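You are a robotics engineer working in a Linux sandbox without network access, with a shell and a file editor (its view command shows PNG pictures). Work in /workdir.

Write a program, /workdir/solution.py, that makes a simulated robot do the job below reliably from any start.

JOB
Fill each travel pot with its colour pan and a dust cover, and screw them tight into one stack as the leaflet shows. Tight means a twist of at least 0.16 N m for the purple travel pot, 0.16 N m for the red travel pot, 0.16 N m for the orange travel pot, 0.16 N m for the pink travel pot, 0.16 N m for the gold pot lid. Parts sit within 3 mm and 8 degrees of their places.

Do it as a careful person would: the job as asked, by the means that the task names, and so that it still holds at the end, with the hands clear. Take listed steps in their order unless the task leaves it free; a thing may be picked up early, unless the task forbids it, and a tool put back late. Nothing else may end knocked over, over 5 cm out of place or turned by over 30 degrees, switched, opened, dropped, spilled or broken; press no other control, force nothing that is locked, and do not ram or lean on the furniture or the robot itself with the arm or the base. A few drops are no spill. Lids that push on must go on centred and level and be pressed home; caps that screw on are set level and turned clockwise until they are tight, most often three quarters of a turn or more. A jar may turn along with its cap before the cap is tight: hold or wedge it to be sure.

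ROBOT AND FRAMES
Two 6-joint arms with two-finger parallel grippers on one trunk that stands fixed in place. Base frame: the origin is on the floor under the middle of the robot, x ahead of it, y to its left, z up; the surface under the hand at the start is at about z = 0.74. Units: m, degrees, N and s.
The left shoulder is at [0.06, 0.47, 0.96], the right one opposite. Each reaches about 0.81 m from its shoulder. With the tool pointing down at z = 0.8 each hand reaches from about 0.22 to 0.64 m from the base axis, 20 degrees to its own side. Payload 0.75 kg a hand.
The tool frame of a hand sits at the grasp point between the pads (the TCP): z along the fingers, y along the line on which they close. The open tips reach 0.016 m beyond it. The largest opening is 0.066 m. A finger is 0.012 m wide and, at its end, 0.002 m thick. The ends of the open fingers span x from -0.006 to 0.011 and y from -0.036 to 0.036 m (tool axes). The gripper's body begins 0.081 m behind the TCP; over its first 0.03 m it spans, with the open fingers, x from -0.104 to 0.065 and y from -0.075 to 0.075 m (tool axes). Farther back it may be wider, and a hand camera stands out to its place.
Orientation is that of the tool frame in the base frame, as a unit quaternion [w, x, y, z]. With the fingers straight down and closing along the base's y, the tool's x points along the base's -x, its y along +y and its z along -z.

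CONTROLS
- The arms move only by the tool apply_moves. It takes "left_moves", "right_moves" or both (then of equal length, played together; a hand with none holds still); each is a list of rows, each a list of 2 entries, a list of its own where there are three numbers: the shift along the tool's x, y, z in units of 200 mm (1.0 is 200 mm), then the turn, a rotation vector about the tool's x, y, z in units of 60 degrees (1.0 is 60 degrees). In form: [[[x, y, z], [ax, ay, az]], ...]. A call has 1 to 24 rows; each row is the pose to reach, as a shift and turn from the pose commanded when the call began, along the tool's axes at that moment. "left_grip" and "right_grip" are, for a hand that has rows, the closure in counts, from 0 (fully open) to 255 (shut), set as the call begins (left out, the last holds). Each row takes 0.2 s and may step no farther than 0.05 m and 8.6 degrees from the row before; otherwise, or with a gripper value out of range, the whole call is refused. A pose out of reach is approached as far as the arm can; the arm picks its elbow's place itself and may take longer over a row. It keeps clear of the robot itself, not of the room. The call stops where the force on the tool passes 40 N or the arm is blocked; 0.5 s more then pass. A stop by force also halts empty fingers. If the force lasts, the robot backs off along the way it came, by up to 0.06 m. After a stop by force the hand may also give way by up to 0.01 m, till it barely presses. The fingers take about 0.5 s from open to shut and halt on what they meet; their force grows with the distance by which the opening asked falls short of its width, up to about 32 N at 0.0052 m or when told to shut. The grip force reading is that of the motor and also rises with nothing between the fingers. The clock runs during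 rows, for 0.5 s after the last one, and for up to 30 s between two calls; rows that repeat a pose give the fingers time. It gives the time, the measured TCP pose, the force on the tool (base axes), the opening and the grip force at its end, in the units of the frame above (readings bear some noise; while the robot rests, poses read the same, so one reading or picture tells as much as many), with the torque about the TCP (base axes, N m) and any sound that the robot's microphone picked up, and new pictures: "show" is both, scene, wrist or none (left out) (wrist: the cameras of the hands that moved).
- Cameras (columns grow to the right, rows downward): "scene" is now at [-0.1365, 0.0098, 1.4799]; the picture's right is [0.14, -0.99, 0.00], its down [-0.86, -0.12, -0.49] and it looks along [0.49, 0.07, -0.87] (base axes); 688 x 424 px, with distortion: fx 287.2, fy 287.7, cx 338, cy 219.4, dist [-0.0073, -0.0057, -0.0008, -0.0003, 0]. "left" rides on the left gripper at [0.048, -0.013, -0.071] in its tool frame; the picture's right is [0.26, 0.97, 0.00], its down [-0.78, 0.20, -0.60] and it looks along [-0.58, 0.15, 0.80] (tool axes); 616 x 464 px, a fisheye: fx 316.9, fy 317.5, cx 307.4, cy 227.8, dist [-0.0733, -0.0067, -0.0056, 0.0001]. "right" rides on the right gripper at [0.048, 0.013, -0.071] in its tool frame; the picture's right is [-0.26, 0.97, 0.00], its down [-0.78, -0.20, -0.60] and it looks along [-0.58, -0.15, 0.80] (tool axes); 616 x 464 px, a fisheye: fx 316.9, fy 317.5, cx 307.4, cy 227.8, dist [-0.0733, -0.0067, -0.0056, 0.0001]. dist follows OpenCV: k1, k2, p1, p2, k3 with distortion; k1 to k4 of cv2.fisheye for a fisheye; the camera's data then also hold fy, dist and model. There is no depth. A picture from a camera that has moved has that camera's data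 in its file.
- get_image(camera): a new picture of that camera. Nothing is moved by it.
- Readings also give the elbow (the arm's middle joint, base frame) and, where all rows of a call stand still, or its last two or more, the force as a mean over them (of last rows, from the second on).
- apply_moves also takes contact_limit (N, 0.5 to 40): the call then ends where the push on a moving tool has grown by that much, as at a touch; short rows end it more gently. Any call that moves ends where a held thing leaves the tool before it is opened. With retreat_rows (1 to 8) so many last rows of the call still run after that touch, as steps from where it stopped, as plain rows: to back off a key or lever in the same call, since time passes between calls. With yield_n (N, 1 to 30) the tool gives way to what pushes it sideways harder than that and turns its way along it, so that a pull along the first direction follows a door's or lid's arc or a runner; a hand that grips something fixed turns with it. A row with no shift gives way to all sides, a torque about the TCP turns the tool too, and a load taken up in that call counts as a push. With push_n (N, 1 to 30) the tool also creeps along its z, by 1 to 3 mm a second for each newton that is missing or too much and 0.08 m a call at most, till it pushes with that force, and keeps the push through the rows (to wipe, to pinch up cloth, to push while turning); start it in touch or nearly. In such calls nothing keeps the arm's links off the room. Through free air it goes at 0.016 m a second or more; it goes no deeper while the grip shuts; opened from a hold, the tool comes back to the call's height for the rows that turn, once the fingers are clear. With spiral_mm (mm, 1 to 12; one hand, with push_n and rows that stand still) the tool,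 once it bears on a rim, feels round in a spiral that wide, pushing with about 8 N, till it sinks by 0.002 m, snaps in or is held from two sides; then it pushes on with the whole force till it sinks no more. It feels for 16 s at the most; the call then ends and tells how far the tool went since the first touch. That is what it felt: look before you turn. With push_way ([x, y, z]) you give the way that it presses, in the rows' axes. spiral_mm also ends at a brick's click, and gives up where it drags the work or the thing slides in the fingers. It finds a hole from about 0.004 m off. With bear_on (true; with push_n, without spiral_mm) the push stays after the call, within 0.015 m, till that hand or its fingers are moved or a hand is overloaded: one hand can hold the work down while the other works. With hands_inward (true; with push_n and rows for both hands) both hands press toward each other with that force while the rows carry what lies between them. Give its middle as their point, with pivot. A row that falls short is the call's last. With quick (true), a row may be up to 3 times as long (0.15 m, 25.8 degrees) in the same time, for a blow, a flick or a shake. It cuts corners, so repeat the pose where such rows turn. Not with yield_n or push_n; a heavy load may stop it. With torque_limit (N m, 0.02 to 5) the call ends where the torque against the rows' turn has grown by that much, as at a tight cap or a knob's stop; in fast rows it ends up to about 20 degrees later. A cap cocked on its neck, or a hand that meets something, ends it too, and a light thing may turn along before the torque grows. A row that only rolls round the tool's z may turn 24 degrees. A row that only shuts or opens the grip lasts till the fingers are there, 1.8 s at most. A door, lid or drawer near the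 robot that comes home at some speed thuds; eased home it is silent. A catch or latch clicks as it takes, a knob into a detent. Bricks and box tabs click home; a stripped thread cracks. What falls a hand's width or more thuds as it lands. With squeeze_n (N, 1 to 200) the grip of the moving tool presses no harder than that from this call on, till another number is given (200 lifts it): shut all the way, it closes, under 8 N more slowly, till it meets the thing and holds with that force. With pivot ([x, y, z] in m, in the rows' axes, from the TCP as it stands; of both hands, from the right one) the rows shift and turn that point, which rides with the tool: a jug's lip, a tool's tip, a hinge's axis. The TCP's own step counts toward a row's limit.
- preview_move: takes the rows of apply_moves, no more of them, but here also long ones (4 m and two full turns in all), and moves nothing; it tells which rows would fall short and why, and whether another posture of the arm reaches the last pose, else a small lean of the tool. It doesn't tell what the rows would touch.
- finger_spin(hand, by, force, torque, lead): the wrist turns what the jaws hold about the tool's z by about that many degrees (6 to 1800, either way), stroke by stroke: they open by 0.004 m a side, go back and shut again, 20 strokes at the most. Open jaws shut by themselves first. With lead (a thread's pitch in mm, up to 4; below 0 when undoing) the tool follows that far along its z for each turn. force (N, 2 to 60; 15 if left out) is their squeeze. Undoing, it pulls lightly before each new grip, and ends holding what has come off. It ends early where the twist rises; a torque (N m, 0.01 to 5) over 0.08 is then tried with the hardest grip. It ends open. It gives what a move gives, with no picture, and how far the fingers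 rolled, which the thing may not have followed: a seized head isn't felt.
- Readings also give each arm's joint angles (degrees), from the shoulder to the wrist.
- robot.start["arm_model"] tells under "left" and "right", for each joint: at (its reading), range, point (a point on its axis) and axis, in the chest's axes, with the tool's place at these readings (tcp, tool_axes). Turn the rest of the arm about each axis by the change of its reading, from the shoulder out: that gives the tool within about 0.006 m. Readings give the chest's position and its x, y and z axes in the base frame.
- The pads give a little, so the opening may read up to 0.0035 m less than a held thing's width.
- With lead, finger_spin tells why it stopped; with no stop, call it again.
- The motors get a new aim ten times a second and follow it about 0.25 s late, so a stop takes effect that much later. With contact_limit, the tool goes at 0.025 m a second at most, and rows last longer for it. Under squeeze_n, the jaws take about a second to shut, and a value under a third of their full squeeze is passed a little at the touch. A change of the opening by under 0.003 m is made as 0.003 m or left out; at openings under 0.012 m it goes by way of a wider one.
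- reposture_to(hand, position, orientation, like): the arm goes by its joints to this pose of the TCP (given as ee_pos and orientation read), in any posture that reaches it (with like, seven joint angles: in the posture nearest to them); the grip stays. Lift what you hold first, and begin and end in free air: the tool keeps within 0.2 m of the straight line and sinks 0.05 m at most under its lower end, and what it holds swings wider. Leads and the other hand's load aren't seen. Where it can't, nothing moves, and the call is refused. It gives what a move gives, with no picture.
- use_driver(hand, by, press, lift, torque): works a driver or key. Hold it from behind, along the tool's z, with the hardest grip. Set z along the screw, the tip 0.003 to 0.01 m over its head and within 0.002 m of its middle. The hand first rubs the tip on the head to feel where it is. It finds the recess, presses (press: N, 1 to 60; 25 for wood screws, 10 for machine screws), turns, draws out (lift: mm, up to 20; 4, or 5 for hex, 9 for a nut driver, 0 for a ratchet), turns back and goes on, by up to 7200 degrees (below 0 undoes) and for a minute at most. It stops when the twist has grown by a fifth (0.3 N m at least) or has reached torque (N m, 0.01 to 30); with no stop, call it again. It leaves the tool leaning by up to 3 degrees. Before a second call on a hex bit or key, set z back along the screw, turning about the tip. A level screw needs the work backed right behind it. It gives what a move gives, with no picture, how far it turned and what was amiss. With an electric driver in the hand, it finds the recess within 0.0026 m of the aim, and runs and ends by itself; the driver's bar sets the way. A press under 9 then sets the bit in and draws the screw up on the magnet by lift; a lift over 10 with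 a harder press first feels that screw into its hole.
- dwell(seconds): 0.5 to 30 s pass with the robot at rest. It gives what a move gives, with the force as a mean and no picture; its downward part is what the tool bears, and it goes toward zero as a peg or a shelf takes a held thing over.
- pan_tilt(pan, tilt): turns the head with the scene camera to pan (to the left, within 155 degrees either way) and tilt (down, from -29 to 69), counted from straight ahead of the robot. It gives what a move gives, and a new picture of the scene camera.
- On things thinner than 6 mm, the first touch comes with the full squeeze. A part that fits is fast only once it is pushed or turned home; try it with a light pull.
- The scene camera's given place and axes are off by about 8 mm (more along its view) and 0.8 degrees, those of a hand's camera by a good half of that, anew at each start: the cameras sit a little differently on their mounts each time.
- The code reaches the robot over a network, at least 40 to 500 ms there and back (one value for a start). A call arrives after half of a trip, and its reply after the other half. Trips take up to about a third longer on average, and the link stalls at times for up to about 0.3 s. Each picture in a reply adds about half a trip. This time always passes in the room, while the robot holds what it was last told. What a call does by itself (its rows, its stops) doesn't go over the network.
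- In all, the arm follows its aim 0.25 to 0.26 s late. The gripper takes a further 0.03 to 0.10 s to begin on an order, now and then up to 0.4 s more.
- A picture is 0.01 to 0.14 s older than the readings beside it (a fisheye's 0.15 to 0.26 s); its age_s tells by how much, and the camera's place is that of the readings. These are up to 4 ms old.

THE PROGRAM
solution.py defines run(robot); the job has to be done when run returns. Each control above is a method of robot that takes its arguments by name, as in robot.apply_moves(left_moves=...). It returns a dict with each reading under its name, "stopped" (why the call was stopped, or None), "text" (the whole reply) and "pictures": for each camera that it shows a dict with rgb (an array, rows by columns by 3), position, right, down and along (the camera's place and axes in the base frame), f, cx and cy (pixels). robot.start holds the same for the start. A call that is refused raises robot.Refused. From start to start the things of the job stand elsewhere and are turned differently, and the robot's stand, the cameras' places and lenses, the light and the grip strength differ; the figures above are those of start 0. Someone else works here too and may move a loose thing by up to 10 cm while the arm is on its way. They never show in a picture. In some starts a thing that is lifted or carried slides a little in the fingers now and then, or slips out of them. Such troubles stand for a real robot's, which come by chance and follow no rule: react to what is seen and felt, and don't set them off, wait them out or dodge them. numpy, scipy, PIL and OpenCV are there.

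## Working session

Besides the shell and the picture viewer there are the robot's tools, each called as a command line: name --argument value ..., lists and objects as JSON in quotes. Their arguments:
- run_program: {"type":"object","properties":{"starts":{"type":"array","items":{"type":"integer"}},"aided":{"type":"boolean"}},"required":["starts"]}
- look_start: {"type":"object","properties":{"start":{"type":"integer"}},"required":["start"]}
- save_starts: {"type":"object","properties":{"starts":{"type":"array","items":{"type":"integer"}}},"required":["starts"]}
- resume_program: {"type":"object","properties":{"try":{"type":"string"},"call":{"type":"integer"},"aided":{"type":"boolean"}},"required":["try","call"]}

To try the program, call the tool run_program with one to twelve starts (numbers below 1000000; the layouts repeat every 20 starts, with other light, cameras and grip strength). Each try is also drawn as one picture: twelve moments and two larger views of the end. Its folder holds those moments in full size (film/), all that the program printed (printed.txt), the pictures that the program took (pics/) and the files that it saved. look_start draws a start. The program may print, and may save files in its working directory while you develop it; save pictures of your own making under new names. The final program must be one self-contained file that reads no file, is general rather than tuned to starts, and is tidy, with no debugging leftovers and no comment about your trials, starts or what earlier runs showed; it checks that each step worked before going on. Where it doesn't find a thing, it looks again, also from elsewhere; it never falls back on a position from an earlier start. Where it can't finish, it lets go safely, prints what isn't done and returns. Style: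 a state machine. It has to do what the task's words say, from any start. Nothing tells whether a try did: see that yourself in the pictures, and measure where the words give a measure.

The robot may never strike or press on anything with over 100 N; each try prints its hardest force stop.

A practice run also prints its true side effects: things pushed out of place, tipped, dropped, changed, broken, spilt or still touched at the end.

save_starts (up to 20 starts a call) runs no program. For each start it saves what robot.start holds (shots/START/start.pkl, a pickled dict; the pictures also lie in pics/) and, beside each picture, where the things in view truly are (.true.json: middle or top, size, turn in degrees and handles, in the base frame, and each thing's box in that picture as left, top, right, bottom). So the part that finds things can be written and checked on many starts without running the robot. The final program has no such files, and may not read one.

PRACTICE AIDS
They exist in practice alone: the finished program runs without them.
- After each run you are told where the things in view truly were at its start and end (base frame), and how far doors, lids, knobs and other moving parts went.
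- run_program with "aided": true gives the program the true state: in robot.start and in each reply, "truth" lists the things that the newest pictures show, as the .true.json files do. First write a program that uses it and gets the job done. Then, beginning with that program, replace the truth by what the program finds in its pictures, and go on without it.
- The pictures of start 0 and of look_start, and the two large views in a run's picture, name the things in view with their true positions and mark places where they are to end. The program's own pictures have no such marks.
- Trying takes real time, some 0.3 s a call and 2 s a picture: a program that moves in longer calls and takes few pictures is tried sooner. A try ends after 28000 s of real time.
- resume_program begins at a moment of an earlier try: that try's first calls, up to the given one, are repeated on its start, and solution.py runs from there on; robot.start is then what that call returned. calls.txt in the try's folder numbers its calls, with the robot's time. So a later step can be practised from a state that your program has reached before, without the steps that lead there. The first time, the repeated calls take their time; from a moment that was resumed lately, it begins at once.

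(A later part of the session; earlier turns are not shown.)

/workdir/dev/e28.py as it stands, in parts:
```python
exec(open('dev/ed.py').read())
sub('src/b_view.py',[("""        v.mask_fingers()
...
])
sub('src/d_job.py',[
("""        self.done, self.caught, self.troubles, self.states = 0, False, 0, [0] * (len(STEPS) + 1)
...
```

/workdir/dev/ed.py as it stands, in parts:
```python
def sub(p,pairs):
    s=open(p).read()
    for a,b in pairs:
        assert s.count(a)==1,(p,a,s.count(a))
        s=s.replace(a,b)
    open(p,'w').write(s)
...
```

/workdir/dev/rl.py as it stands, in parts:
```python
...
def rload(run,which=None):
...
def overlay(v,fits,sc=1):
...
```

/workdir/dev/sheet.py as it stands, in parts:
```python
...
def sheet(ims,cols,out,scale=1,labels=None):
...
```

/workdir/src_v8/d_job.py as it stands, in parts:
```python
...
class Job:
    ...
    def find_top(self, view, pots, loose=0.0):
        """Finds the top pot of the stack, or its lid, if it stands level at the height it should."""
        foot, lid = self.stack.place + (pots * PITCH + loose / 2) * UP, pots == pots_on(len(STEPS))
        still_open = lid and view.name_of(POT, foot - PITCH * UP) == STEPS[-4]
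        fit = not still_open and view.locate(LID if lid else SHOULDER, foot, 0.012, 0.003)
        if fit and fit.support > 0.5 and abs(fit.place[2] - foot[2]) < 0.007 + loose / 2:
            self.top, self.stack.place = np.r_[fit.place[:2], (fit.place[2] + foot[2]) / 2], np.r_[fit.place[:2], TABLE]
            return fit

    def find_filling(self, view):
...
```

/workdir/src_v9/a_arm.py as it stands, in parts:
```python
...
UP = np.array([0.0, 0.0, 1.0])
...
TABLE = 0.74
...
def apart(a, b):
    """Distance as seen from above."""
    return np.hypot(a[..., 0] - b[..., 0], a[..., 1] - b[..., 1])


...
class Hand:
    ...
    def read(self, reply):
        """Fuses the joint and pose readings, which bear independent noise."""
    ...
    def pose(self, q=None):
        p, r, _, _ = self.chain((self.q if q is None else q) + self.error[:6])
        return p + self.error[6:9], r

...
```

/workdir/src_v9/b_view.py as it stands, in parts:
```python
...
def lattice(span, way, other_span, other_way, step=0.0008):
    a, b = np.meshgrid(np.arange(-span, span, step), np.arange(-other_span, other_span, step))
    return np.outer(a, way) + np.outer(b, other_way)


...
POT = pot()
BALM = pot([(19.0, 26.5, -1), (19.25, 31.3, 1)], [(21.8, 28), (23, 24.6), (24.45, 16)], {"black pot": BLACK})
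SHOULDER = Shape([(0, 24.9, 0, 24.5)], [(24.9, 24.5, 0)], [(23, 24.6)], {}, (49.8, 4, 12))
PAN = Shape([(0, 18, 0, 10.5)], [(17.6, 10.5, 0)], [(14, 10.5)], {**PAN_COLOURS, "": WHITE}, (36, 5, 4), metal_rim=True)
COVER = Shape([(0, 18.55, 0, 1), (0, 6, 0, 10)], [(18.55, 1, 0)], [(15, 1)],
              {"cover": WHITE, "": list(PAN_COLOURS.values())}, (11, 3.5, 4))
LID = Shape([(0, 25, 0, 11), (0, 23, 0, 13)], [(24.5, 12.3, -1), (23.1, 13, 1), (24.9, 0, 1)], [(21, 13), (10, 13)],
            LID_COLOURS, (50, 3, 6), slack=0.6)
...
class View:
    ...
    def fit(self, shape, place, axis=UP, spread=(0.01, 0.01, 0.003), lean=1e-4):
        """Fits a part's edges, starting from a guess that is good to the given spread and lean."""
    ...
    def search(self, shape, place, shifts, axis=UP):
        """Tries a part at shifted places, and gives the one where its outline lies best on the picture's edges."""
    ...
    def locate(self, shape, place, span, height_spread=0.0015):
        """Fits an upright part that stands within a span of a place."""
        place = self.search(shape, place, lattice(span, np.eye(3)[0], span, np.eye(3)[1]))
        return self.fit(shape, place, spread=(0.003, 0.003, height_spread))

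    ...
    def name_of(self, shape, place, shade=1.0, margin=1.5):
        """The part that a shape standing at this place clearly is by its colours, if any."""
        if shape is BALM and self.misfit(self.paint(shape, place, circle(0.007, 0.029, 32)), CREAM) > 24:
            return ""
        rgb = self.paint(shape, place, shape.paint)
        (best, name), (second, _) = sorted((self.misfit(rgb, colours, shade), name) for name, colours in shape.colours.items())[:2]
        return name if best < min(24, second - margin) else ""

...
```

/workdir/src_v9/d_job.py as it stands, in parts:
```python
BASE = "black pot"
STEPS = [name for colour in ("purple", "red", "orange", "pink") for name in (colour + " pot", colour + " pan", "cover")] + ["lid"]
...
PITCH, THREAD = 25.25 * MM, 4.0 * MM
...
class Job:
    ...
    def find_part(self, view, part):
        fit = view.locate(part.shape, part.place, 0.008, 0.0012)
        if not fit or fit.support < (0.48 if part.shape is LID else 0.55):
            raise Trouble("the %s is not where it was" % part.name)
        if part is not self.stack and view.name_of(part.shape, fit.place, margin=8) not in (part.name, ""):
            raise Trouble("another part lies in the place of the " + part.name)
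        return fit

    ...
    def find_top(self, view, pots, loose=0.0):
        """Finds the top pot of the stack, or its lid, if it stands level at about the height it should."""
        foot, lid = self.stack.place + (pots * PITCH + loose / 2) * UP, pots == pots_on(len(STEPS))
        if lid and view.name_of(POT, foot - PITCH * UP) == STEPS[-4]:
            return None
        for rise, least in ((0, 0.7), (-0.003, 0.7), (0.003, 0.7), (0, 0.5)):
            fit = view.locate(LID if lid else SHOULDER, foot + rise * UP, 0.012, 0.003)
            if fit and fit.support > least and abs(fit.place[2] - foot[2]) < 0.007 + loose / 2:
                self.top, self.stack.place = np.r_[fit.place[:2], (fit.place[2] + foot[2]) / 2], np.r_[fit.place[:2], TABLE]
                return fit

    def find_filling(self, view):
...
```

View /workdir/view/a.png

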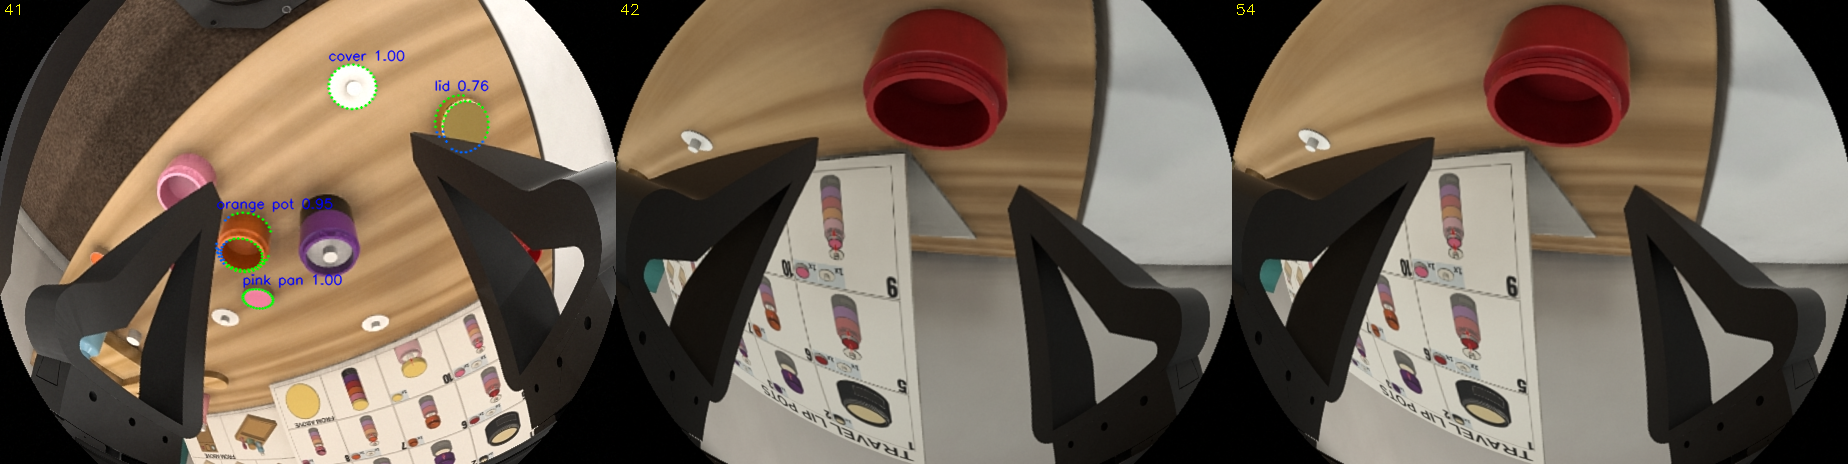

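```bash
cd /workdir && cat src/b_view.py
```

```text
# Colours in a light in which the table's wood has its usual one; those of the pots are of their inner walls.
WOOD, WHITE, CREAM, BLACK = (200, 160, 115), (268, 256, 244), (262, 240, 191), (43, 37, 33)
POT_COLOURS = {"purple pot": (55, 20, 68), "red pot": (99, 7, 10), "orange pot": (138, 51, 6), "pink pot": (146, 67, 84)}
PAN_COLOURS = {"purple pan": (135, 75, 144), "red pan": (195, 60, 62), "orange pan": (255, 120, 62), "pink pan": (262, 148, 178)}
LID_COLOURS = {"lid": [(220, 188, 107), (300, 290, 235), (310, 310, 315)], "": (205, 160, 108)}
LIGHT, GLARE = np.mgrid[-0.4:0.5:0.06, -10:100:10].reshape(2, -1, 1)

# One finger in the tool frame as x, y beyond its inner face, z.
FINGER_EDGES = MM * np.array([[[-2.14, 0.09, 14.2], [-27.22, 7.09, -55.9]], [[4.98, -0.14, 16.1], [-4.19, 0.13, 15.8]],
                              [[8.83, 3.4, 13.3], [15.36, 17.46, -19.1]]])
FINGER_OUTLINE = MM * np.array([[-4.5, 0, 16], [7, 0, 16.5], [9, 3.4, 13.3], [15.4, 17.5, -19], [18, 23, -33], [19, 41, -34],
                                [21, 44, -47], [5, 60, -80], [-33, 8, -72]])


def circle(radius, height, count):
    angle = np.arange(count) * 2 * np.pi / count
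    return np.stack([radius * np.cos(angle), radius * np.sin(angle), np.full(count, height)], axis=1)


def sample(image, pixels):
    if pixels.ndim == 2:
        return sample(image, pixels[None])[0]
    return cv2.remap(image, pixels.astype(np.float32), None, cv2.INTER_LINEAR)


def greyness(rgb):
    return 200 * rgb.min(axis=-1) / (rgb.max(axis=-1) + 10)


def balance(image):
    """The gain that gives the table's wood its usual colour. Paper is paler, the floor darker, and its red may be burnt out."""
    rgb = np.vstack([image[::4, ::4].reshape(-1, 3) + 0.01, WOOD])
    (red, green, _), cast = rgb.T, rgb / rgb[:, 1:2]
    wood = (abs(cast[:, 2] - 0.74) < 0.14) & (red > np.minimum(1.05 * green, 250)) & (red < 1.42 * green)
    wood &= cast[:, 2] < np.percentile(cast[wood, 2], 15) + 0.08
    wood &= green > 0.6 * np.percentile(green[wood], 90)
    return WOOD / np.median(cast[wood & (red < 250)], axis=0) / np.median(green[wood])


def lattice(span, way, other_span, other_way, step=0.0008):
    a, b = np.meshgrid(np.arange(-span, span, step), np.arange(-other_span, other_span, step))
    return np.outer(a, way) + np.outer(b, other_way)


def upright(axis):
    """A frame whose third axis is the given one."""
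    side = unit(cross(axis, np.array([1.0, 0, 0])))
    return np.array([cross(side, axis), side, axis]).T


class Shape:
    """A round part in mm: its solid rings (inner and outer radius, bottom, top), the circles that show as edges
    (radius, height, and +1, -1 or 0 for the near, the far or both sides), circles that lie on its paint, its
    colours by name ("" for those of look-alikes), and its grip (width, height of the fingertips, and how far above
    them the pads bear). Slack is how far glare may shift its edges."""

    def __init__(self, solids, edges, paint, colours, grip, metal_rim=False, slack=0.3):
        self.width, self.tips, self.bearing = MM * np.array(grip)
        self.opening = min(self.width + 0.016, OPEN)
        self.solids = MM * np.array(solids)
        self.edges = [(MM * radius, MM * height, side) for radius, height, side in edges]
        self.paint = np.vstack([circle(MM * radius, MM * height, 32) for radius, height in paint])
        self.colours, self.metal_rim, self.slack = colours, metal_rim, MM * slack
        self.radius, self.height = self.solids[:, 1].max(), self.solids[:, 3].max()

    def visible(self, points, eye):
        along = points[:, None] + unit(eye - points)[:, None] * np.arange(1, 45)[:, None] * MM
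        radial, height = np.hypot(along[..., 0], along[..., 1]), along[..., 2]
        hidden = [(radial > a) & (radial < b) & (height > c) & (height < d) for a, b, c, d in self.solids]
        return ~np.any(hidden, axis=(0, 2))

    def outline(self, eye, count):
        points = np.vstack([circle(radius, height, count) for radius, height, _ in self.edges])
        sides = np.repeat([side for _, _, side in self.edges], count)
        facing = (unit(points[:, :2]) * unit(eye - points)[:, :2]).sum(axis=1)
        return points[self.visible(points, eye) & (sides * facing >= np.choose(sides + 1, (0.03, 0, 0.1)))]


def pot(inside=((19.25, 31.3, 0),), paint=((19.2, 26), (19.2, 25)), colours=POT_COLOURS, below=0.0):
    """The shape of a pot, on top of so many mm of other pots."""
    edges = [*inside, (21.8, 31.3, -1), (24.9, 24.5, -1), (24.9, 0, 1)]
    return Shape([(0, 24.9, 0, below + 24.5), (19.25, 21.8, 0, below + 31.3)], [(r, below + z, side) for r, z, side in edges],
                 [(r, below + z) for r, z in paint], {**colours, "": WOOD}, (49.8, below + 4, 12))


POT = pot()
BALM = pot([(19.0, 26.5, -1), (19.25, 31.3, 1)], [(21.8, 28), (23, 24.6), (24.45, 16)], {"black pot": BLACK})
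SHOULDER = Shape([(0, 24.9, 0, 24.5)], [(24.9, 24.5, 0)], [(23, 24.6)], {}, (49.8, 4, 12))
PAN = Shape([(0, 18, 0, 10.5)], [(17.6, 10.5, 0)], [(14, 10.5)], {**PAN_COLOURS, "": WHITE}, (36, 5, 4), metal_rim=True)
COVER = Shape([(0, 18.55, 0, 1), (0, 6, 0, 10)], [(18.55, 1, 0)], [(15, 1)],
              {"cover": WHITE, "": list(PAN_COLOURS.values())}, (11, 3.5, 4))
LID = Shape([(0, 25, 0, 11), (0, 23, 0, 13)], [(24.5, 12.3, -1), (23.1, 13, 1), (24.9, 0, 1)], [(21, 13), (10, 13)],
            LID_COLOURS, (50, 3, 6), slack=0.6)


class Fit:
    """Where a picture shows a part: the middle of its foot, its axis and how well its edges agree."""

    def __init__(self, view, shape, place, axis, support, information):
        self.view, self.shape, self.place, self.axis, self.support = view, shape, place, axis, support
        position, turn = view.camera()
        self.name, self.seen = "", turn.T @ (place - position)
        way, distance = unit(self.seen), np.linalg.norm(self.seen)
        pixel = distance / view.focal[0]
        spread = np.linalg.inv(turn.T @ information @ turn + np.eye(3) / 0.05 ** 2) + (0.25 * pixel) ** 2 * np.eye(3)
        spread += (0.35 * pixel * distance / shape.radius) ** 2 * np.outer(way, way)
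        self.weight = np.linalg.cholesky(np.linalg.inv(spread)).T


class View:
    """A picture of a hand's camera with the joint angles at which it was taken."""

    def __init__(self, hand):
        picture = hand.reply["pictures"][hand.name]
        self.hand, self.q, self.width = hand, hand.q.copy(), hand.width
        self.focal = np.array([picture["f"], picture["fy"]])
        self.centre = np.array([picture["cx"] + 0.9, picture["cy"] + 0.3])
        self.dist = picture["dist"]
        self.image = cv2.GaussianBlur(picture["rgb"].astype(np.float32), (0, 0), 0.7)
        self.gain = balance(self.image)
        self.mask_fingers()

    def camera(self):
        (p, r), (offset, turn) = self.hand.pose(self.q), self.hand.mount()
        return p + r @ offset, r @ turn

    def pixels(self, points, camera=None):
        position, turn = camera or self.camera()
        local = (points - position) @ turn
        radial = np.hypot(local[..., 0], local[..., 1]) + 1e-12
        angle = np.minimum(np.arctan2(radial, local[..., 2]), 1.35)
        bent = angle * np.polyval(np.r_[self.dist[::-1], 1], angle * angle)
        return local[..., :2] * (bent / radial)[..., None] * self.focal + self.centre

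    def finger_points(self, points):
        moved = points + [0, self.width / 2, 0]
        return np.array([moved, moved * [1, -1, 1]])

    def mask_fingers(self):
        mask = np.zeros(self.image.shape[:2], np.uint8)
        cv2.circle(mask, tuple(self.centre.astype(int).tolist()), 300, 1, -1)
        share = np.linspace(0, 1, 8)[:, None]
        ring = FINGER_OUTLINE[:, None] * (1 - share) + np.roll(FINGER_OUTLINE, -1, axis=0)[:, None] * share
        for finger in self.finger_points(ring.reshape(-1, 3)):
            cv2.fillPoly(mask, [np.round(self.pixels(finger, self.hand.mount())).astype(np.int32)], 0)
        self.mask = cv2.erode(mask, np.ones((9, 9)), borderValue=0).astype(np.float32)

    def shows(self, pixels):
        return sample(self.mask, pixels) > 0.99

    def wooden(self, rgb):
        red, green, blue = np.moveaxis(rgb * self.gain, -1, 0)
        red = np.maximum(red, 1.25 * green * (rgb[..., 0] > 245))
        return (red > 100) & (abs(blue - 0.58 * red) < 0.14 * red) & (abs(green - 0.53 * red - 0.47 * blue) < 0.12 * (red - blue))

    def misfit(self, rgb, colours, shade=1.0):
        """How far most of the samples are from the nearest of the colours, in more or less light and glare, perhaps burnt out."""
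        looks = np.clip(shade * np.reshape(colours, (-1, 1, 3)) * np.exp(LIGHT) + GLARE, 0, 255 * self.gain)
        squares = (((rgb * self.gain)[:, None, None] - looks) ** 2).sum(axis=3) + ((20 * LIGHT) ** 2 + (0.2 * GLARE) ** 2)[:, 0]
        return np.percentile(np.sqrt(squares.min(axis=(1, 2))), 70) if len(rgb) >= 10 else np.inf

    def normals(self, points, tangents, camera):
        pixels = self.pixels(points, camera)
        along = unit(self.pixels(points + 1e-4 * tangents, camera) - pixels)
        return pixels, along[:, ::-1] * [-1, 1]

    def edges(self, pixels, normals, reach, ridge=False):
        """Offset along each normal to the nearest strong edge or grey line, and its strength."""
        steps = np.arange(-reach - 1, reach + 1.01, 0.5)
        lines = sample(self.image, pixels[:, None] + normals[:, None] * steps[:, None])
        if ridge:
            grey = greyness(lines)
            response = 2 * grey[:, 2:-2] - 0.5 * (grey[:, :-4] + grey[:, 4:])
            response = (response - response.min(axis=1, keepdims=True)) / 2
        else:
            response = np.linalg.norm(lines[:, 3:-1] - lines[:, 1:-3], axis=2)
        steps = steps[2:-2]
        before, middle, after = response[:, :-2], response[:, 1:-1], response[:, 2:]
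        peaks = middle * (middle >= before) * (middle >= after)
        best = np.arange(len(pixels)), np.argmax(peaks * np.exp(-0.5 * (steps[1:-1] / reach) ** 2), axis=1)
        bend = np.minimum(before[best] - 2 * middle[best] + after[best], -1e-6)
        return steps[1:-1][best[1]] + 0.25 * np.clip((before[best] - after[best]) / bend, -1, 1), peaks[best]

    def fit(self, shape, place, axis=UP, spread=(0.01, 0.01, 0.003), lean=1e-4):
        """Fits a part's edges, starting from a guess that is good to the given spread and lean."""
        camera, frame = self.camera(), upright(axis)
        distance = np.linalg.norm(place - camera[0])
        count, slack = int(np.clip(9 / distance, 28, 90)), max(0.9, shape.slack * self.focal[0] / distance)
        prior = np.diag(1 / np.r_[spread, lean, lean] ** 2)
        state = np.zeros(5)
        for reach in (3, 2, 2):
            turn, foot = rot(frame[:, :2] @ state[3:]) @ frame, place + state[:3]
            local = shape.outline(turn.T @ (camera[0] - foot), count)
            arms = local @ turn.T
            pixels, normals = self.normals(foot + arms, unit(cross(turn[:, 2], arms)), camera)
            offsets, strengths = self.edges(pixels, normals, reach, shape.metal_rim)
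            shown = self.shows(pixels)
            if shown.mean() < 0.3:
                return None
            slope = np.stack([((self.pixels(foot + arms + step, camera) - pixels) * normals).sum(axis=1) / 1e-5
                              for step in 1e-5 * np.eye(3)], axis=1)
            jac = np.hstack([slope, cross(arms, slope) @ frame[:, :2]])
            found, step = shown & (strengths > 4), np.zeros(5)
            for scale in (reach, reach / 2, reach / 4, reach / 4):
                weights = found / (1 + ((offsets - jac @ step) / scale) ** 2) / 0.7 ** 2
                normal = jac.T @ (jac * weights[:, None])
                step = np.linalg.solve(normal + prior, jac.T @ (weights * offsets) - prior @ state)
            state += step
        support = (found & (abs(offsets - jac @ step) < slack)).sum() / max(shown.sum(), 0.6 * len(shown))
        return Fit(self, shape, place + state[:3], rot(frame[:, :2] @ state[3:]) @ axis, support, normal[:3, :3])

    def search(self, shape, place, shifts, axis=UP):
        """Tries a part at shifted places, and gives the one where its outline lies best on the picture's edges."""
        camera, frame = self.camera(), upright(axis)
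        arms = shape.outline(frame.T @ (camera[0] - place), 36) @ frame.T
        normals = 1.5 * self.normals(place + arms, unit(cross(axis, arms)), camera)[1]
        pixels = self.pixels(place + shifts[:, None] + arms, camera)
        outside, inside, shown = sample(self.image, pixels + normals), sample(self.image, pixels - normals), self.shows(pixels)
        if shape.metal_rim:
            contrast = 2 * greyness(sample(self.image, pixels)) - greyness(outside) - greyness(inside)
        else:
            contrast = np.linalg.norm(outside - inside, axis=2)
        contrast = np.clip(contrast, 0, min(40, 46 / self.gain[1]))
        scores = (contrast * shown).sum(axis=1) / np.maximum(shown.sum(axis=1), 0.6 * len(arms))
        return place + shifts[scores.argmax()]

    def locate(self, shape, place, span, height_spread=0.0015):
        """Fits an upright part that stands within a span of a place."""
        place = self.search(shape, place, lattice(span, np.eye(3)[0], span, np.eye(3)[1]))
        return self.fit(shape, place, spread=(0.003, 0.003, height_spread))

    def hide(self, load):
        """Takes a held part out of the picture."""
        position, turn = self.hand.pose(self.q)
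        points = np.vstack([circle(outer + 0.0015, height, 24) for _, outer, *heights in load.part.shape.solids for height in heights])
        points = position + (load.foot + points @ upright(load.axis).T) @ turn.T
        cv2.fillConvexPoly(self.mask, cv2.convexHull(np.int32(self.pixels(points))), 0)

    def keep_within(self, points):
        inside = cv2.fillConvexPoly(np.zeros_like(self.mask), np.int32(np.round(self.pixels(points))), 1)
        self.mask *= inside

    def paint(self, shape, place, points):
        """The colours at those points of a part that can be seen."""
        pixels = self.pixels(place + points)
        return sample(self.image, pixels)[shape.visible(points, self.camera()[0] - place) & self.shows(pixels)]

    def name_of(self, shape, place, shade=1.0, margin=1.5):
        """The part that a shape standing at this place clearly is by its colours, if any."""
        if shape is BALM and self.misfit(self.paint(shape, place, circle(0.007, 0.029, 32)), CREAM) > 24:
            return ""
        rgb = self.paint(shape, place, shape.paint)
        (best, name), (second, _) = sorted((self.misfit(rgb, colours, shade), name) for name, colours in shape.colours.items())[:2]
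        return name if best < min(24, second - margin) else ""

    def on_wood(self, shape, place):
        around = self.wooden(self.paint(shape, place, circle(shape.radius + 0.006, 0, 32)))
        return len(around) >= 8 and around.mean() >= 0.4

    def detect(self, shapes=(POT, BALM, PAN, COVER, LID), height_spread=0.002):
        """Finds the parts that stand on the table by their round tops, seen from straight above."""
        position = self.camera()[0]
        cell, level = 0.0015, TABLE + 0.015
        half = min(1.3 * (position[2] - level), 0.36)
        span = np.arange(-half, half, cell)
        grid = np.dstack([*np.meshgrid(position[0] + span, position[1] + span), np.full((len(span),) * 2, level)])
        pixels = self.pixels(grid)
        usable = np.float32(self.shows(pixels) & (np.hypot(span, span[:, None]) < half))
        plan = sample(self.image, pixels)
        gx, gy = cv2.Sobel(plan, -1, 1, 0) / 8, cv2.Sobel(plan, -1, 0, 1) / 8
        norm = usable / ((gx * gx + gy * gy).sum(axis=2) + 6.0 ** 2)
        fields = (gx * gx - gy * gy).sum(axis=2) * norm, 2 * (gx * gy).sum(axis=2) * norm
        rows, columns = np.mgrid[-24:25, -24:25]
        angle, fits = 2 * np.arctan2(rows, columns), []
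        for shape in shapes:
            radius, height, _ = shape.edges[0]
            scale = (position[2] - level) / (position[2] - TABLE - height)
            ring = np.exp(-0.5 * ((np.hypot(rows, columns) - radius * scale / cell) / 0.8) ** 2)
            ring /= ring.sum()
            score = cv2.filter2D(fields[0], -1, ring * np.cos(angle)) + cv2.filter2D(fields[1], -1, ring * np.sin(angle))
            score /= np.maximum(cv2.filter2D(usable, -1, ring), 0.7)
            for top in grid[(score > 0.3) & (score == cv2.dilate(score, np.ones((13, 13))))]:
                place = position + (top - position) / scale - UP * height
                likely = self.on_wood(shape, place) and self.name_of(shape, place)
                fit = likely and self.fit(shape, place, spread=(0.01, 0.01, height_spread))
                if fit and fit.support > 0.6:
                    fit.name = self.name_of(shape, fit.place)
                    fits += [fit] * bool(fit.name)
        kept = []
        for fit in sorted(fits, key=lambda f: -f.support - f.shape.radius / 0.02):
            if all(np.linalg.norm(fit.place - other.place) > 0.03 for other in kept):
                kept.append(fit)
        return kept


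def fit_mount(hand, views):
    """Finds how the camera sits on the hand from the edges of the fingers."""
    share = [np.linspace(0, 1, count)[:, None] for count in (14, 5, 12)]
    points = np.vstack([a + (b - a) * t for (a, b), t in zip(FINGER_EDGES, share)])
    ahead = np.vstack([a + (b - a) * (t + 0.01) for (a, b), t in zip(FINGER_EDGES, share)])
    view = views[0]
    points, ahead = view.finger_points(points).reshape(-1, 3), view.finger_points(ahead).reshape(-1, 3)
    tangents = unit(ahead - points)
    grey = np.minimum(np.max([v.image.max(axis=2) for v in views], axis=0), 130)
    pixels, normals = view.normals(points, tangents, hand.nominal_mount)
    middles = view.pixels(view.finger_points(FINGER_EDGES.mean(axis=(0, 1))), hand.nominal_mount)
    outward = normals * np.sign(((pixels - np.repeat(middles, len(points) // 2, axis=0)) * normals).sum(axis=1))[:, None]
    shifts = MM * np.mgrid[-15:16:1.5, -15:16:1.5, -27:28:1.5].reshape(3, -1).T @ hand.nominal_mount[1].T
    trials = view.pixels(points - shifts[:, None], hand.nominal_mount)
    contrast = (sample(grey, trials + 3 * outward) - sample(grey, trials - 3 * outward)).mean(axis=1)
    error = np.r_[shifts[contrast.argmax()], 0, 0, 0]
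    expected, prior = np.array([0, 0, 0, -0.006, -0.002, 0]), np.eye(6) / 0.005 ** 2
    for reach in (6, 4, 3, 3):
        pixels, normals = view.normals(points, tangents, hand.mount(error))
        found = np.array([v.edges(pixels, normals, reach) for v in views])
        offsets = np.array([np.median(o[s >= np.median(s)]) for o, s in found.transpose(2, 1, 0)])
        jac = np.stack([((view.pixels(points, hand.mount(error + step)) - pixels) * normals).sum(axis=1) / 1e-6
                        for step in 1e-6 * np.eye(6)], axis=1)
        step = np.zeros(6)
        for scale in (reach, reach / 3, reach / 6):
            weights = 1 / (1 + ((offsets - jac @ step) / scale) ** 2) / 0.6 ** 2
            normal = jac.T @ (jac * weights[:, None]) + prior
            step = np.linalg.solve(normal, jac.T @ (weights * offsets) - prior @ (error - expected))
        error += step
    hand.error[9:], hand.finger_fit = error, (error, normal)
    for v in views:
        v.mask_fingers()
```

```bash
cd /workdir && cat > dev/g465.py <<'E'
import sys
sys.argv=sys.argv[:1]
exec(open('dev/rl.py').read())
H,V=rload('048_start465/',[42,54])
ims=[]
for k in (42,54):
    v=V[k]
    for p in ([0.628,0.089],[0.6275,0.0885],[0.6285,0.0895]):
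        place=np.r_[p,TABLE]
        s=v.search(POT,place,lattice(0.008,np.eye(3)[0],0.008,np.eye(3)[1]))
        f=v.locate(POT,place,0.008,0.0012)
        print(k,np.round(s*1000,1),f and (np.round(f.place*1000,1),round(f.support,2),v.name_of(POT,f.place,margin=8)))
    ims.append(overlay(v,[f]))
sheet(ims,2,'view/a.png',1,['42','54'])
E
python3 dev/g465.py; grep -n -i -B2 -A2 'not where' runs/048_start465/trace.txt | cut -c1-260 | head -40
```

```text
42 [632.   85.8 740. ] (array([631.8,  85.9, 740.1]), np.float64(0.41), 'red pot')
42 [631.5  86.1 740. ] (array([631.4,  86.3, 740.3]), np.float64(0.37), 'red pot')
42 [631.7  86.3 740. ] (array([631.3,  86.4, 740.3]), np.float64(0.38), 'red pot')
54 [628.8  89.8 740. ] (array([628. ,  89.8, 741.1]), np.float64(0.99), 'red pot')
54 [629.1  89.3 740. ] (array([628. ,  89.8, 741.1]), np.float64(0.99), 'red pot')
54 [629.3  89.5 740. ] (array([628. ,  89.8, 741.1]), np.float64(0.99), 'red pot')
337-     miss [-0.15  0.8   1.96 -0.12  0.1 ] lag [ 0.06  0.34 -0.33 -0.06  0.08  0.15]
338-   view 30 left purple pan [446 -93 781] t0 y-142 | purple pot [446 -92 781] t0 y168 | cover [446 -92 791] t0 y-51
339:TROUBLE the red pot is not where it was
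340-RECOVER 3  real 565
341-FREE 3 left real 565
--
398-     miss [-0.38  0.3   1.98  0.11 -0.07] lag [ 0.01  0.25 -0.12 -0.03 -0.19 -0.11]
399-   view 42 left purple pan [446 -93 781] t0 y-142 | purple pot [446 -92 781] t0 y168 | cover [446 -92 791] t0 y-51
400:TROUBLE the red pot is not where it was
401-RECOVER 3  real 700
402-FREE 3 left real 700
```

```bash
cd /workdir && cat > dev/g465.py <<'E'
import sys
sys.argv=sys.argv[:1]
exec(open('dev/rl.py').read())
H,V=rload('048_start465/',[42,54])
ims=[]
for k in (42,54):
    v=V[k]
    place=np.r_[0.628,0.089,TABLE]
    f=v.locate(POT,place,0.008,0.0012)
    g=v.fit(POT,place,spread=(0.003,0.003,0.0012))
    print(k,np.round(g.place*1000,1),g.support)
    for z in (-0.003,-0.002,-0.001,0,0.001,0.002,0.003,0.004):
        h=v.locate(POT,place+z*UP,0.008,0.0012); print('  ',z,np.round(h.place*1000,1),round(h.support,2))
    ims+= [overlay(v,[f],3)[0:520,700:1250]]
sheet(ims,2,'view/a.png',1,['42','54'])
E
python3 dev/g465.py
```

```text
42 [627.9  89.2 739.6] 0.22142857142857142
   -0.003 [632.4  85.5 739.8] 0.43
   -0.002 [632.   85.8 740. ] 0.43
   -0.001 [632.2  85.7 739.9] 0.41
   0 [631.8  85.9 740.1] 0.41
   0.001 [628.9  88.8 743.4] 1.0
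   0.002 [628.9  88.8 743.4] 0.99
   0.003 [628.9  88.8 743.4] 1.0
   0.004 [628.9  88.8 743.4] 1.0
54 [628.   89.8 741.1] 0.9865771812080537
   -0.003 [631.   86.9 737.7] 0.4
   -0.002 [630.5  87.4 737.9] 0.36
   -0.001 [628.   89.8 741.1] 0.99
   0 [628.   89.8 741.1] 0.99
   0.001 [628.   89.8 741.1] 0.99
   0.002 [628.   89.8 741.1] 0.99
   0.003 [628.   89.8 741.2] 0.99
   0.004 [622.1  91.2 744.9] 0.53
```

View /workdir/view/a.png

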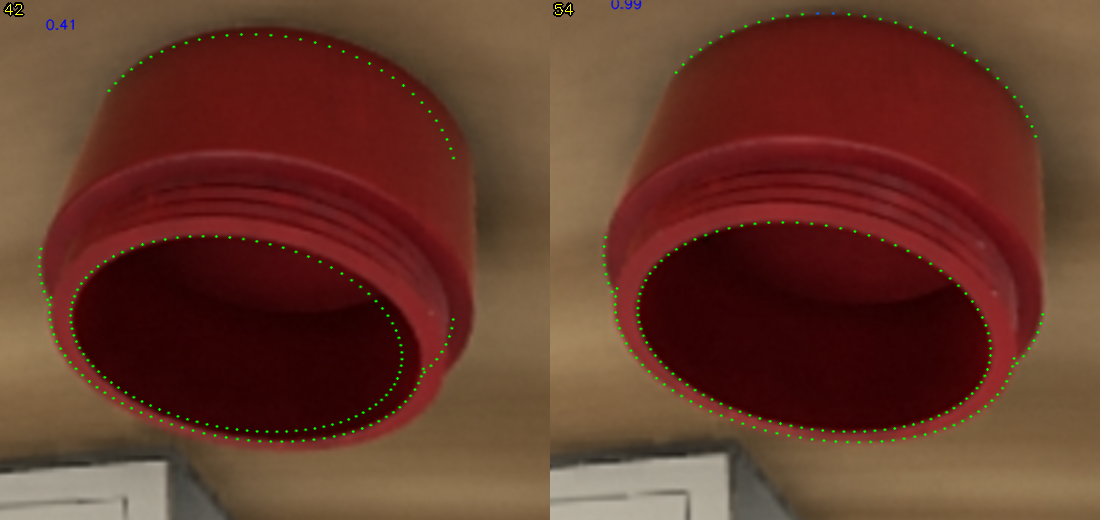

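```bash
cd /workdir && cat dev/hook.py | head -150; ls runs | tail -50 | tr '\n' ' '; ls -t dev | head -20
```

```text
# ---- development hooks
import pickle as _pk, time as _t, traceback as _tb, functools as _ft
np.set_printoptions(precision=2,suppress=True,linewidth=220)
_T0=_t.time(); _LOG=[]; _J=[None]; _OUT=open('trace.txt','w'); _ST=['']
def _p(*a): print(*a,file=_OUT,flush=True)
def _short(n):
    if 'dust' in n: return 'cover'
    if 'gold' in n: return 'lid'
    if 'travel' in n or 'balm' in n or 'colour pan' in n: return n.split()[0]+' '+n.split()[-1]
_vi=View.__init__
def _view(self,hand):
    _vi(self,hand)
    if _LOG and _LOG[-1]['reply'] is hand.reply and _LOG[-1]['hand']==hand.name: return
    pic=dict(hand.reply['pictures'][hand.name]); j=_J[0]
    pic['rgb']=cv2.imencode('.png',pic['rgb'])[1]
    L=hand.load
    _LOG.append(dict(reply=hand.reply,hand=hand.name,q=hand.q.copy(),width=hand.width,pic=pic,truth=hand.reply.get('truth'),tag=_ST[0] if hand.reply is not hand.robot.start else 'start',error=hand.error.copy(),
        load=L and (L.part.name,L.foot.copy(),L.axis.copy()),done=j and j.done,stack=j and j.stack and j.stack.place.copy(),parts=j and j.bench and [(p.name,p.place.copy()) for p in j.bench.parts]))
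    s=''
    if j and j.stack is not None and hand.reply.get('truth'):
        T=[t for t in hand.reply['truth'] if _short(t['name']) and apart(np.array(t['centre']),j.stack.place)<0.03]
        s=' | '.join(f"{_short(t['name'])} {np.round(np.array(t['centre'])*1000).astype(int)} t{t['tilt']} y{t['yaw']:.0f}" for t in sorted(T,key=lambda t:t['centre'][2])[-3:])
    _p(f'   view {len(_LOG)-1} {hand.name}',s)
View.__init__=_view
_hr=Hand.read; _N=[0]
def _read(self,reply):
    _hr(self,reply)
    if hasattr(self,'aim'):
        _N[0]+=1
        ex=[l for l in reply['text'].split('\n') if l and not l.startswith(('left_','right_','clock','chest','head','taken','left joints','right joints'))]
        _p(f"  #{_N[0]} {reply['clock']} {self.name[0]} st {self.stance()*[1000,1000,1000,1,1]} w {self.width*1000:.1f} F {reply[self.name+'_wrist_force']} M {reply[self.name+'_moment']}",ex or '',reply['stopped'] or '')
Hand.read=_read
_hg=Hand.go
def _go(self,*st,**k):
    _hg(self,*st,**k); _p('     miss',(self.stance()-st[-1])*[1000,1000,1000,1,1],'lag',(self.aim-self.q-self.band(self.q)[0])/DEG)
Hand.go=_go
def _wrap(name):
    f=getattr(Job,name)
    @_ft.wraps(f)
    def g(self,*a,**k):
        _J[0]=self; old=_ST[0]; _ST[0]=name
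        d=' '.join(getattr(x,'name','') for x in a if hasattr(x,'name') and x.name)
        if name not in _QUIET: _p(name.upper(),self.done,d,'real %.0f'%(_t.time()-_T0))
        if name=='find_load': L=a[0].hand.load; was=L.foot.copy(),L.axis.copy()
        if name=='find_top': was=self.stack.place+a[1]*PITCH*UP
        if name=='find_part': was=a[1].place.copy()
        if name=='find_stray': was=self.stack.place+self.stack.shape.height*UP
        try: r=f(self,*a,**k)
        finally: _ST[0]=old
        if isinstance(r,Fit):
            h=r.view.hand; p,R=h.pose()
            if name=='find_load': _p('   held: support %.2f'%r.support,'foot',1000*h.load.foot,'d',1000*(h.load.foot-was[0]),'axis',h.load.axis[:2]/DEG,'was',was[1][:2]/DEG)
            elif name=='find_filling': _p('   filling: support %.2f'%r.support,1000*(r.place-self.top))
            else: _p('   %s: support %.2f'%(name,r.support),1000*r.place,'moved',1000*(r.place-was))
        elif name in _QUIET: _p('NOTE',name,'failed')
        if name=='search': _p('NOTE',[(p.name,(p.place[:2]*1000).astype(int).tolist()) for p in self.bench.parts])
        if name=='choose_site': _p('site',self.site,self.builder.name)
        return r
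    setattr(Job,name,g)
_QUIET=('find_load','find_top','find_part','find_filling','find_stray')
for _n in [n for n in vars(Job) if n[0]!='_' and n not in 'run park travel close let_go take lower_stack on_neck note_thread carry look_at_stack come_over_mouth tour take_stock withdraw'.split()]: _wrap(_n)
_hroll=Hand.roll
def _roll(self,a,*b,**k):
    r=_hroll(self,a,*b,**k); _p('     roll %.0f lag %.2f'%(a,r)); return r
Hand.roll=_roll
_vb=Bench.bare
def _bare(b,self,place,part):
    P=place+np.vstack([circle(q,0,int(1500*q)) for q in np.arange(.003,part.shape.radius+.006,.004)]); px=self.pixels(P); sh=self.shows(px)&~np.any([o.hides(P,self) for o in b.others(part)],axis=0); w=self.wooden(sample(self.image,px))
    _LOG[-1]['spot']=place.copy(); _p('   BARE vis %.2f bad %.3f'%(sh.mean(),(sh&~w).mean())); return _vb(b,self,place,part)
Bench.bare=_bare
_ti=Trouble.__init__
def _tr(self,*a): _ti(self,*a); _tb.extract_stack()[-2][2] not in('solve','joints') and _p('TROUBLE',*a)
Trouble.__init__=_tr
_run=run
def run(robot):
    t=_t.time()
    try: _run(robot)
    except BaseException as e:
        _p(_tb.format_exc()); print('ERR',repr(e),_tb.extract_tb(e.__traceback__)[-1][1:3])
    print('done',_J[0].done,'calls',_N[0],'views',len(_LOG),'real %.0f'%(_t.time()-t))
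    for v in _LOG: del v['reply']
    _pk.dump(dict(log=_LOG,start={k:v for k,v in robot.start.items() if k!='pictures'}),open('log.pkl','wb'))
040_start5015 040_start57722 040_start68803 040_start7116 040_start79909 040_start81011 040_start92114 040_start9217 041_start5015 041_start81011 042_start81011 043_start81011 044_start435 044_start436 044_start441 044_start449 045_start435 045_start436 045_start441 045_start449 046_start450 046_start451 046_start452 046_start453 046_start454 046_start455 046_start456 046_start457 046_start458 046_start459 046_start460 046_start461 047_start103818 047_start308243 047_start315510 047_start440226 047_start455934 047_start473273 047_start649191 047_start686002 047_start834897 047_start915667 047_start916555 047_start926116 048_start308243 048_start464 048_start465 048_start468 048_start469 048_start834897 g465.py
w9.py
w9b.py
w8.py
w7.py
w6.py
w5.py
w4.py
w3.py
k1.py
hook.py
w2.py
k2.py
f3.py
f2.py
f1.py
inj4.py
res.py
p5.py
m1.py
```

```bash
cd /workdir && cat > /tmp/e10.py <<'E'
exec(open('dev/ed.py').read())
sub('src/b_view.py',[('''    def hide(self, load):''','''    def locate_about(self, shape, place, span, height_spread):
        """As locate, for a part whose height, as the soft arm reckons it, may be off by some millimetres."""
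        for rise, least in ((0, 0.7), (-0.003, 0.7), (0.003, 0.7), (0, 0)):
            fit = self.locate(shape, place + rise * UP, span, height_spread)
            if fit and fit.support > least:
                return fit

    def hide(self, load):''')])
sub('src/d_job.py',[('''        fit = view.locate(part.shape, part.place, 0.008, 0.0012)''','''        fit = view.locate_about(part.shape, part.place, 0.008, 0.0012)'''),
('''        if lid and view.name_of(POT, foot - PITCH * UP) == STEPS[-4]:
            return None
        for rise, least in ((0, 0.7), (-0.003, 0.7), (0.003, 0.7), (0, 0.5)):
            fit = view.locate(LID if lid else SHOULDER, foot + rise * UP, 0.012, 0.003)
            if fit and fit.support > least and abs(fit.place[2] - foot[2]) < 0.007 + loose / 2:
                self.top, self.stack.place = np.r_[fit.place[:2], (fit.place[2] + foot[2]) / 2], np.r_[fit.place[:2], TABLE]
                return fit
''','''        still_open = lid and view.name_of(POT, foot - PITCH * UP) == STEPS[-4]
        fit = not still_open and view.locate_about(LID if lid else SHOULDER, foot, 0.012, 0.003)
        if fit and fit.support > 0.5 and abs(fit.place[2] - foot[2]) < 0.007 + loose / 2:
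            self.top, self.stack.place = np.r_[fit.place[:2], (fit.place[2] + foot[2]) / 2], np.r_[fit.place[:2], TABLE]
            return fit
''')])
E
python3 /tmp/e10.py; cat dev/w9.py; cat dev/w9b.py; cat dev/off.py; nproc
```

```text
exec(open('dev/rl.py').read().split("if __name__")[0])
import os,collections
SH={'pot':POT,'pan':PAN,'cover':COVER,'lid':LID}
def top(v,place,pots,loose,hs,dz=0):
    if len(hs)>1:
        j=Job.__new__(Job); j.stack=Part(BASE,POT,place+dz*UP); return j.find_top(v,pots,loose)
    foot,lid=place+(pots*PITCH+loose/2+dz)*UP,pots==5
    if lid and v.name_of(POT,foot-PITCH*UP)==STEPS[-4]: return None
    sh=LID if lid else SHOULDER
    shifts=np.vstack([lattice(.012,np.eye(3)[0],.012,np.eye(3)[1])+h*UP for h in hs])
    f=v.fit(sh,v.search(sh,foot,shifts),spread=(.003,)*3)
    if f and f.support>.5 and abs(f.place[2]-foot[2])<.007+loose/2: return f
R=[]
a=int(sys.argv[1])
for r in sys.argv[2:][a::2]:
    r=r.split('/')[-1]+'/'
    if not os.path.exists('runs/'+r+'log.pkl'): continue
    try: H,V=rload(r,lambda k,v:v['tag'] in('inspect','fill','set_on','try_thread','review'))
    except Exception as e: continue
    for k,v in V.items():
        L=v.log; d=L['done']; tag=L['tag']
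        if tag in('fill','set_on','try_thread') and L['load']:
            ld=Load.__new__(Load); nm=L['load'][0]; ld.part=Part(nm,SH[nm.split()[-1]],None); ld.foot,ld.axis=L['load'][1:]
            nxt=[x for x in V.values()]; v.hide(ld)
        pots=pots_on(d+1) if tag=='inspect' else pots_on(d)
        cases=[(tag+('lid' if pots==5 else ''),pots,0)]
        if tag=='inspect' and d%3==2 or tag=='review' and d%3==0: cases.append(('off' if tag=='inspect' else 'reviewon',pots+1,THREAD))
        for name,p,loose in cases:
            for dz in (0,-.003,.003):
                row=[]
                for hs in((0,),(0,-.003,.003)):
                    f=top(v,L['stack'],p,loose,hs,dz); row.append(None if not f else np.r_[f.support,1000*(f.place-L['stack']-p*PITCH*UP)])
                R.append((r,k,name,dz,row))
pickle.dump(R,open(f'/tmp/w9_{a}.pkl','wb'))
import pickle,numpy as np,collections
R=sum((pickle.load(open(f'/tmp/w9_{a}.pkl','rb')) for a in(0,1)),[])
ref={(r,k,n):row for r,k,n,dz,row in R if dz==0}
G=collections.defaultdict(list)
for r,k,n,dz,row in R: G[n,dz].append((r,k,row,ref[r,k,n][0]))
for key,a in sorted(G.items()):
    s=f'{key} n{len(a)}'
    for i in(0,1):
        F=[x for x in a if x[2][i] is not None]; off=[x for x in F if x[3] is not None and np.hypot(*(x[2][i]-x[3])[1:3])>1]
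        s+=f' | found {len(F)} off>1mm {len(off)}'+(' sup1%% %.2f'%np.percentile([x[2][i][0] for x in F],1) if F else '')
    print(s)
for r,k,n,dz,row in R:
    if dz==0 and ((row[0] is None)!=(row[1] is None) or row[0] is not None and np.hypot(*(row[0]-row[1])[1:3])>1): print(r,k,n,[None if x is None else x.round(2) for x in row])
import pickle,sys,time,glob
sys.path.insert(0,'dev')
for f in sorted(glob.glob(__import__('os').environ.get('SRC','src')+'/[a-c]_*.py')): exec(compile(open(f).read(),f,'exec'))
from sheet import sheet
np.set_printoptions(precision=2,suppress=True,linewidth=200)
LAY=pickle.load(open('dev/layouts.pkl','rb'))
def short(n):
    if 'dust' in n: return 'cover'
    if 'gold' in n: return 'lid'
    if 'travel' in n or 'balm' in n or 'colour pan' in n: return n.split()[0]+' '+n.split()[-1]
class Rb: pass
def load(path):
    D=pickle.load(open(path,'rb')); r=Rb(); r.start=dict(D['start']); r.start['pictures']={v['hand']:v['pic'] for v in D['log'] if v['tag']=='start'}
    H={n:Hand(r,n) for n in('left','right')}; V=[]
    for v in D['log']:
        h=H[v['hand']]; h.q=v['q']; h.width=v['width']; h.reply=dict(pictures={h.name:v['pic']}); V.append(View(h)); V[-1].tag=v['tag']; V[-1].truth=v.get('truth')
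    return H,V
def overlay(v,fits,sc=1,extra=None):
    im=cv2.cvtColor(np.uint8(np.clip(v.image,0,255)),cv2.COLOR_RGB2BGR); 
    im[v.mask<0.5]=im[v.mask<0.5]*0.8+[40,0,0]
    im=cv2.resize(im,None,fx=sc,fy=sc,interpolation=cv2.INTER_CUBIC)
    for f in fits:
        side=unit(cross(f.axis,np.array([1.,0,0]))); T=np.array([cross(side,f.axis),side,f.axis]).T
        P=f.shape.outline(T.T@(v.camera()[0]-f.place),int(30*sc))@T.T+f.place
        uv=(v.pixels(P)+0.5)*sc-0.5
        for u in uv: cv2.circle(im,tuple(np.round(u*16).astype(int).tolist()),8,(0,255,0),-1,cv2.LINE_AA,4)
        cv2.putText(im,'%s %.2f'%(f.name,f.support),tuple((uv.min(0)-[0,4]).astype(int).tolist()),0,0.45,(255,0,0),1,cv2.LINE_AA)
    return im
2
```

```bash
cd /workdir && cat > dev/w10.py <<'E'
exec(open('dev/rl.py').read().split("if __name__")[0])
import os,collections
SH={'pot':POT,'pan':PAN,'cover':COVER,'lid':LID}
a=int(sys.argv[1]); n=0; low=collections.Counter(); tot=collections.Counter()
for r in sys.argv[2:][a::2]:
    r=r.split('/')[-1]+'/'
    if not os.path.exists('runs/'+r+'log.pkl'): continue
    try: H,V=rload(r,lambda k,v:v['tag']=='pick')
    except Exception as e: print(r,e); continue
    for k,v in V.items():
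        L=v.log; p,R=v.hand.pose(v.q)
        name,place=min(L['parts'],key=lambda x:apart(x[1],p))
        sh=BALM if name==BASE else SH[name.split()[-1]]
        for dz in (0,-0.003,0.003):
            f=v.locate(sh,place+dz*UP,0.008,0.0012); g=v.locate_about(sh,place+dz*UP,0.008,0.0012)
            thr=0.48 if sh is LID else 0.55
            key=name.split()[-1],dz
            if dz==0: ref=f if f and f.support>thr else None
            if dz==0 and (not f or f.support<=0.7):
                print(r,k,name,[None if x is None else (round(float(x.support),2),((x.place-place)*1000).round(1).tolist()) for x in (f,g)])
            if ref:
                tot[key]+=1
                for i,x in enumerate((f,g)):
                    if not x or x.support<thr: low[key+(i,'miss')]+=1
                    elif apart(x.place,ref.place)>0.0015: low[key+(i,'off')]+=1
print(sorted(tot.items())); print(sorted(low.items()))
E
(python3 dev/w10.py 0 runs/04[4568]* runs/03[5-8]* > /tmp/a0.txt 2>&1 & python3 dev/w10.py 1 runs/04[4568]* runs/03[5-8]* > /tmp/a1.txt 2>&1; wait); cat /tmp/a0.txt /tmp/a1.txt | cut -c1-900
```

```text
045_start435/ 84 orange pot [(0.01, [4.4, -0.8, 0.0]), (0.01, [4.4, -0.8, 0.0])]
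046_start450/ 23 black pot [(0.05, [-6.7, 4.5, -0.1]), (0.05, [-6.7, 4.5, -0.1])]
046_start454/ 18 purple pan [(0.0, [3.2, 0.0, 0.0]), None]
046_start456/ 21 purple pot [(0.2, [0.6, -6.8, 0.2]), (0.2, [0.6, -6.8, 0.2])]
048_start465/ 30 red pot [(0.05, [7.1, 6.4, 0.0]), (0.05, [7.1, 6.4, 0.0])]
048_start465/ 42 red pot [(0.36, [3.1, -2.8, 0.4]), (0.99, [0.8, -0.4, 3.4])]
036_start405/ 78 black pot [(0.2, [1.5, 2.5, -0.2]), (0.2, [1.5, 2.5, -0.2])]
037_start414/ 62 lid [(0.68, [-3.4, 7.7, -0.1]), (0.75, [-3.5, 6.4, 1.9])]
037_start416/ 70 lid [(0.6, [-0.5, 1.0, -0.2]), (0.6, [-0.5, 1.0, -0.2])]
037_start418/ 51 cover [(0.06, [1.6, -3.0, 0.2]), (0.06, [1.6, -3.0, 0.2])]
038_start405/ 62 lid [(0.66, [0.3, -1.0, -1.2]), (0.66, [0.3, -1.0, -1.2])]
[(('cover', -0.003), 130), (('cover', 0), 130), (('cover', 0.003), 130), (('lid', -0.003), 32), (('lid', 0), 32), (('lid', 0.003), 32), (('pan', -0.003), 114), (('pan', 0), 114), (('pan', 0.003), 114), (('pot', -0.003), 175), (('pot', 0), 175), (('pot', 0.003), 175)]
[(('lid', -0.003, 0, 'off'), 13), (('lid', -0.003, 1, 'off'), 13), (('lid', 0.003, 0, 'off'), 16), (('lid', 0.003, 1, 'off'), 8), (('pot', -0.003, 0, 'miss'), 37), (('pot', -0.003, 0, 'off'), 1), (('pot', 0.003, 0, 'miss'), 13), (('pot', 0.003, 0, 'off'), 5)]
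044_start436/ 59 cover [(0.03, [6.0, -6.1, 0.1]), (0.03, [6.0, -6.1, 0.1])]
046_start459/ 18 purple pot [(0.04, [-1.7, -2.8, 0.3]), (0.04, [-1.7, -2.8, 0.3])]
046_start459/ 92 lid [(0.63, [0.7, 0.4, -0.8]), (0.77, [1.0, -0.4, -5.4])]
048_start464/ 42 orange pot [(0.47, [-4.1, -1.6, -0.2]), (0.83, [-2.2, 1.0, -2.0])]
048_start834897/ 98 lid [(0.66, [-3.2, 0.9, -2.3]), (0.77, [-2.4, 2.2, -5.5])]
[(('cover', -0.003), 103), (('cover', 0), 103), (('cover', 0.003), 103), (('lid', -0.003), 33), (('lid', 0), 33), (('lid', 0.003), 33), (('pan', -0.003), 103), (('pan', 0), 103), (('pan', 0.003), 103), (('pot', -0.003), 184), (('pot', 0), 184), (('pot', 0.003), 184)]
[(('lid', -0.003, 0, 'off'), 11), (('lid', -0.003, 1, 'off'), 10), (('lid', 0, 1, 'off'), 1), (('lid', 0.003, 0, 'off'), 24), (('lid', 0.003, 1, 'off'), 20), (('pot', -0.003, 0, 'miss'), 59), (('pot', 0.003, 0, 'miss'), 28), (('pot', 0.003, 0, 'off'), 4)]
```

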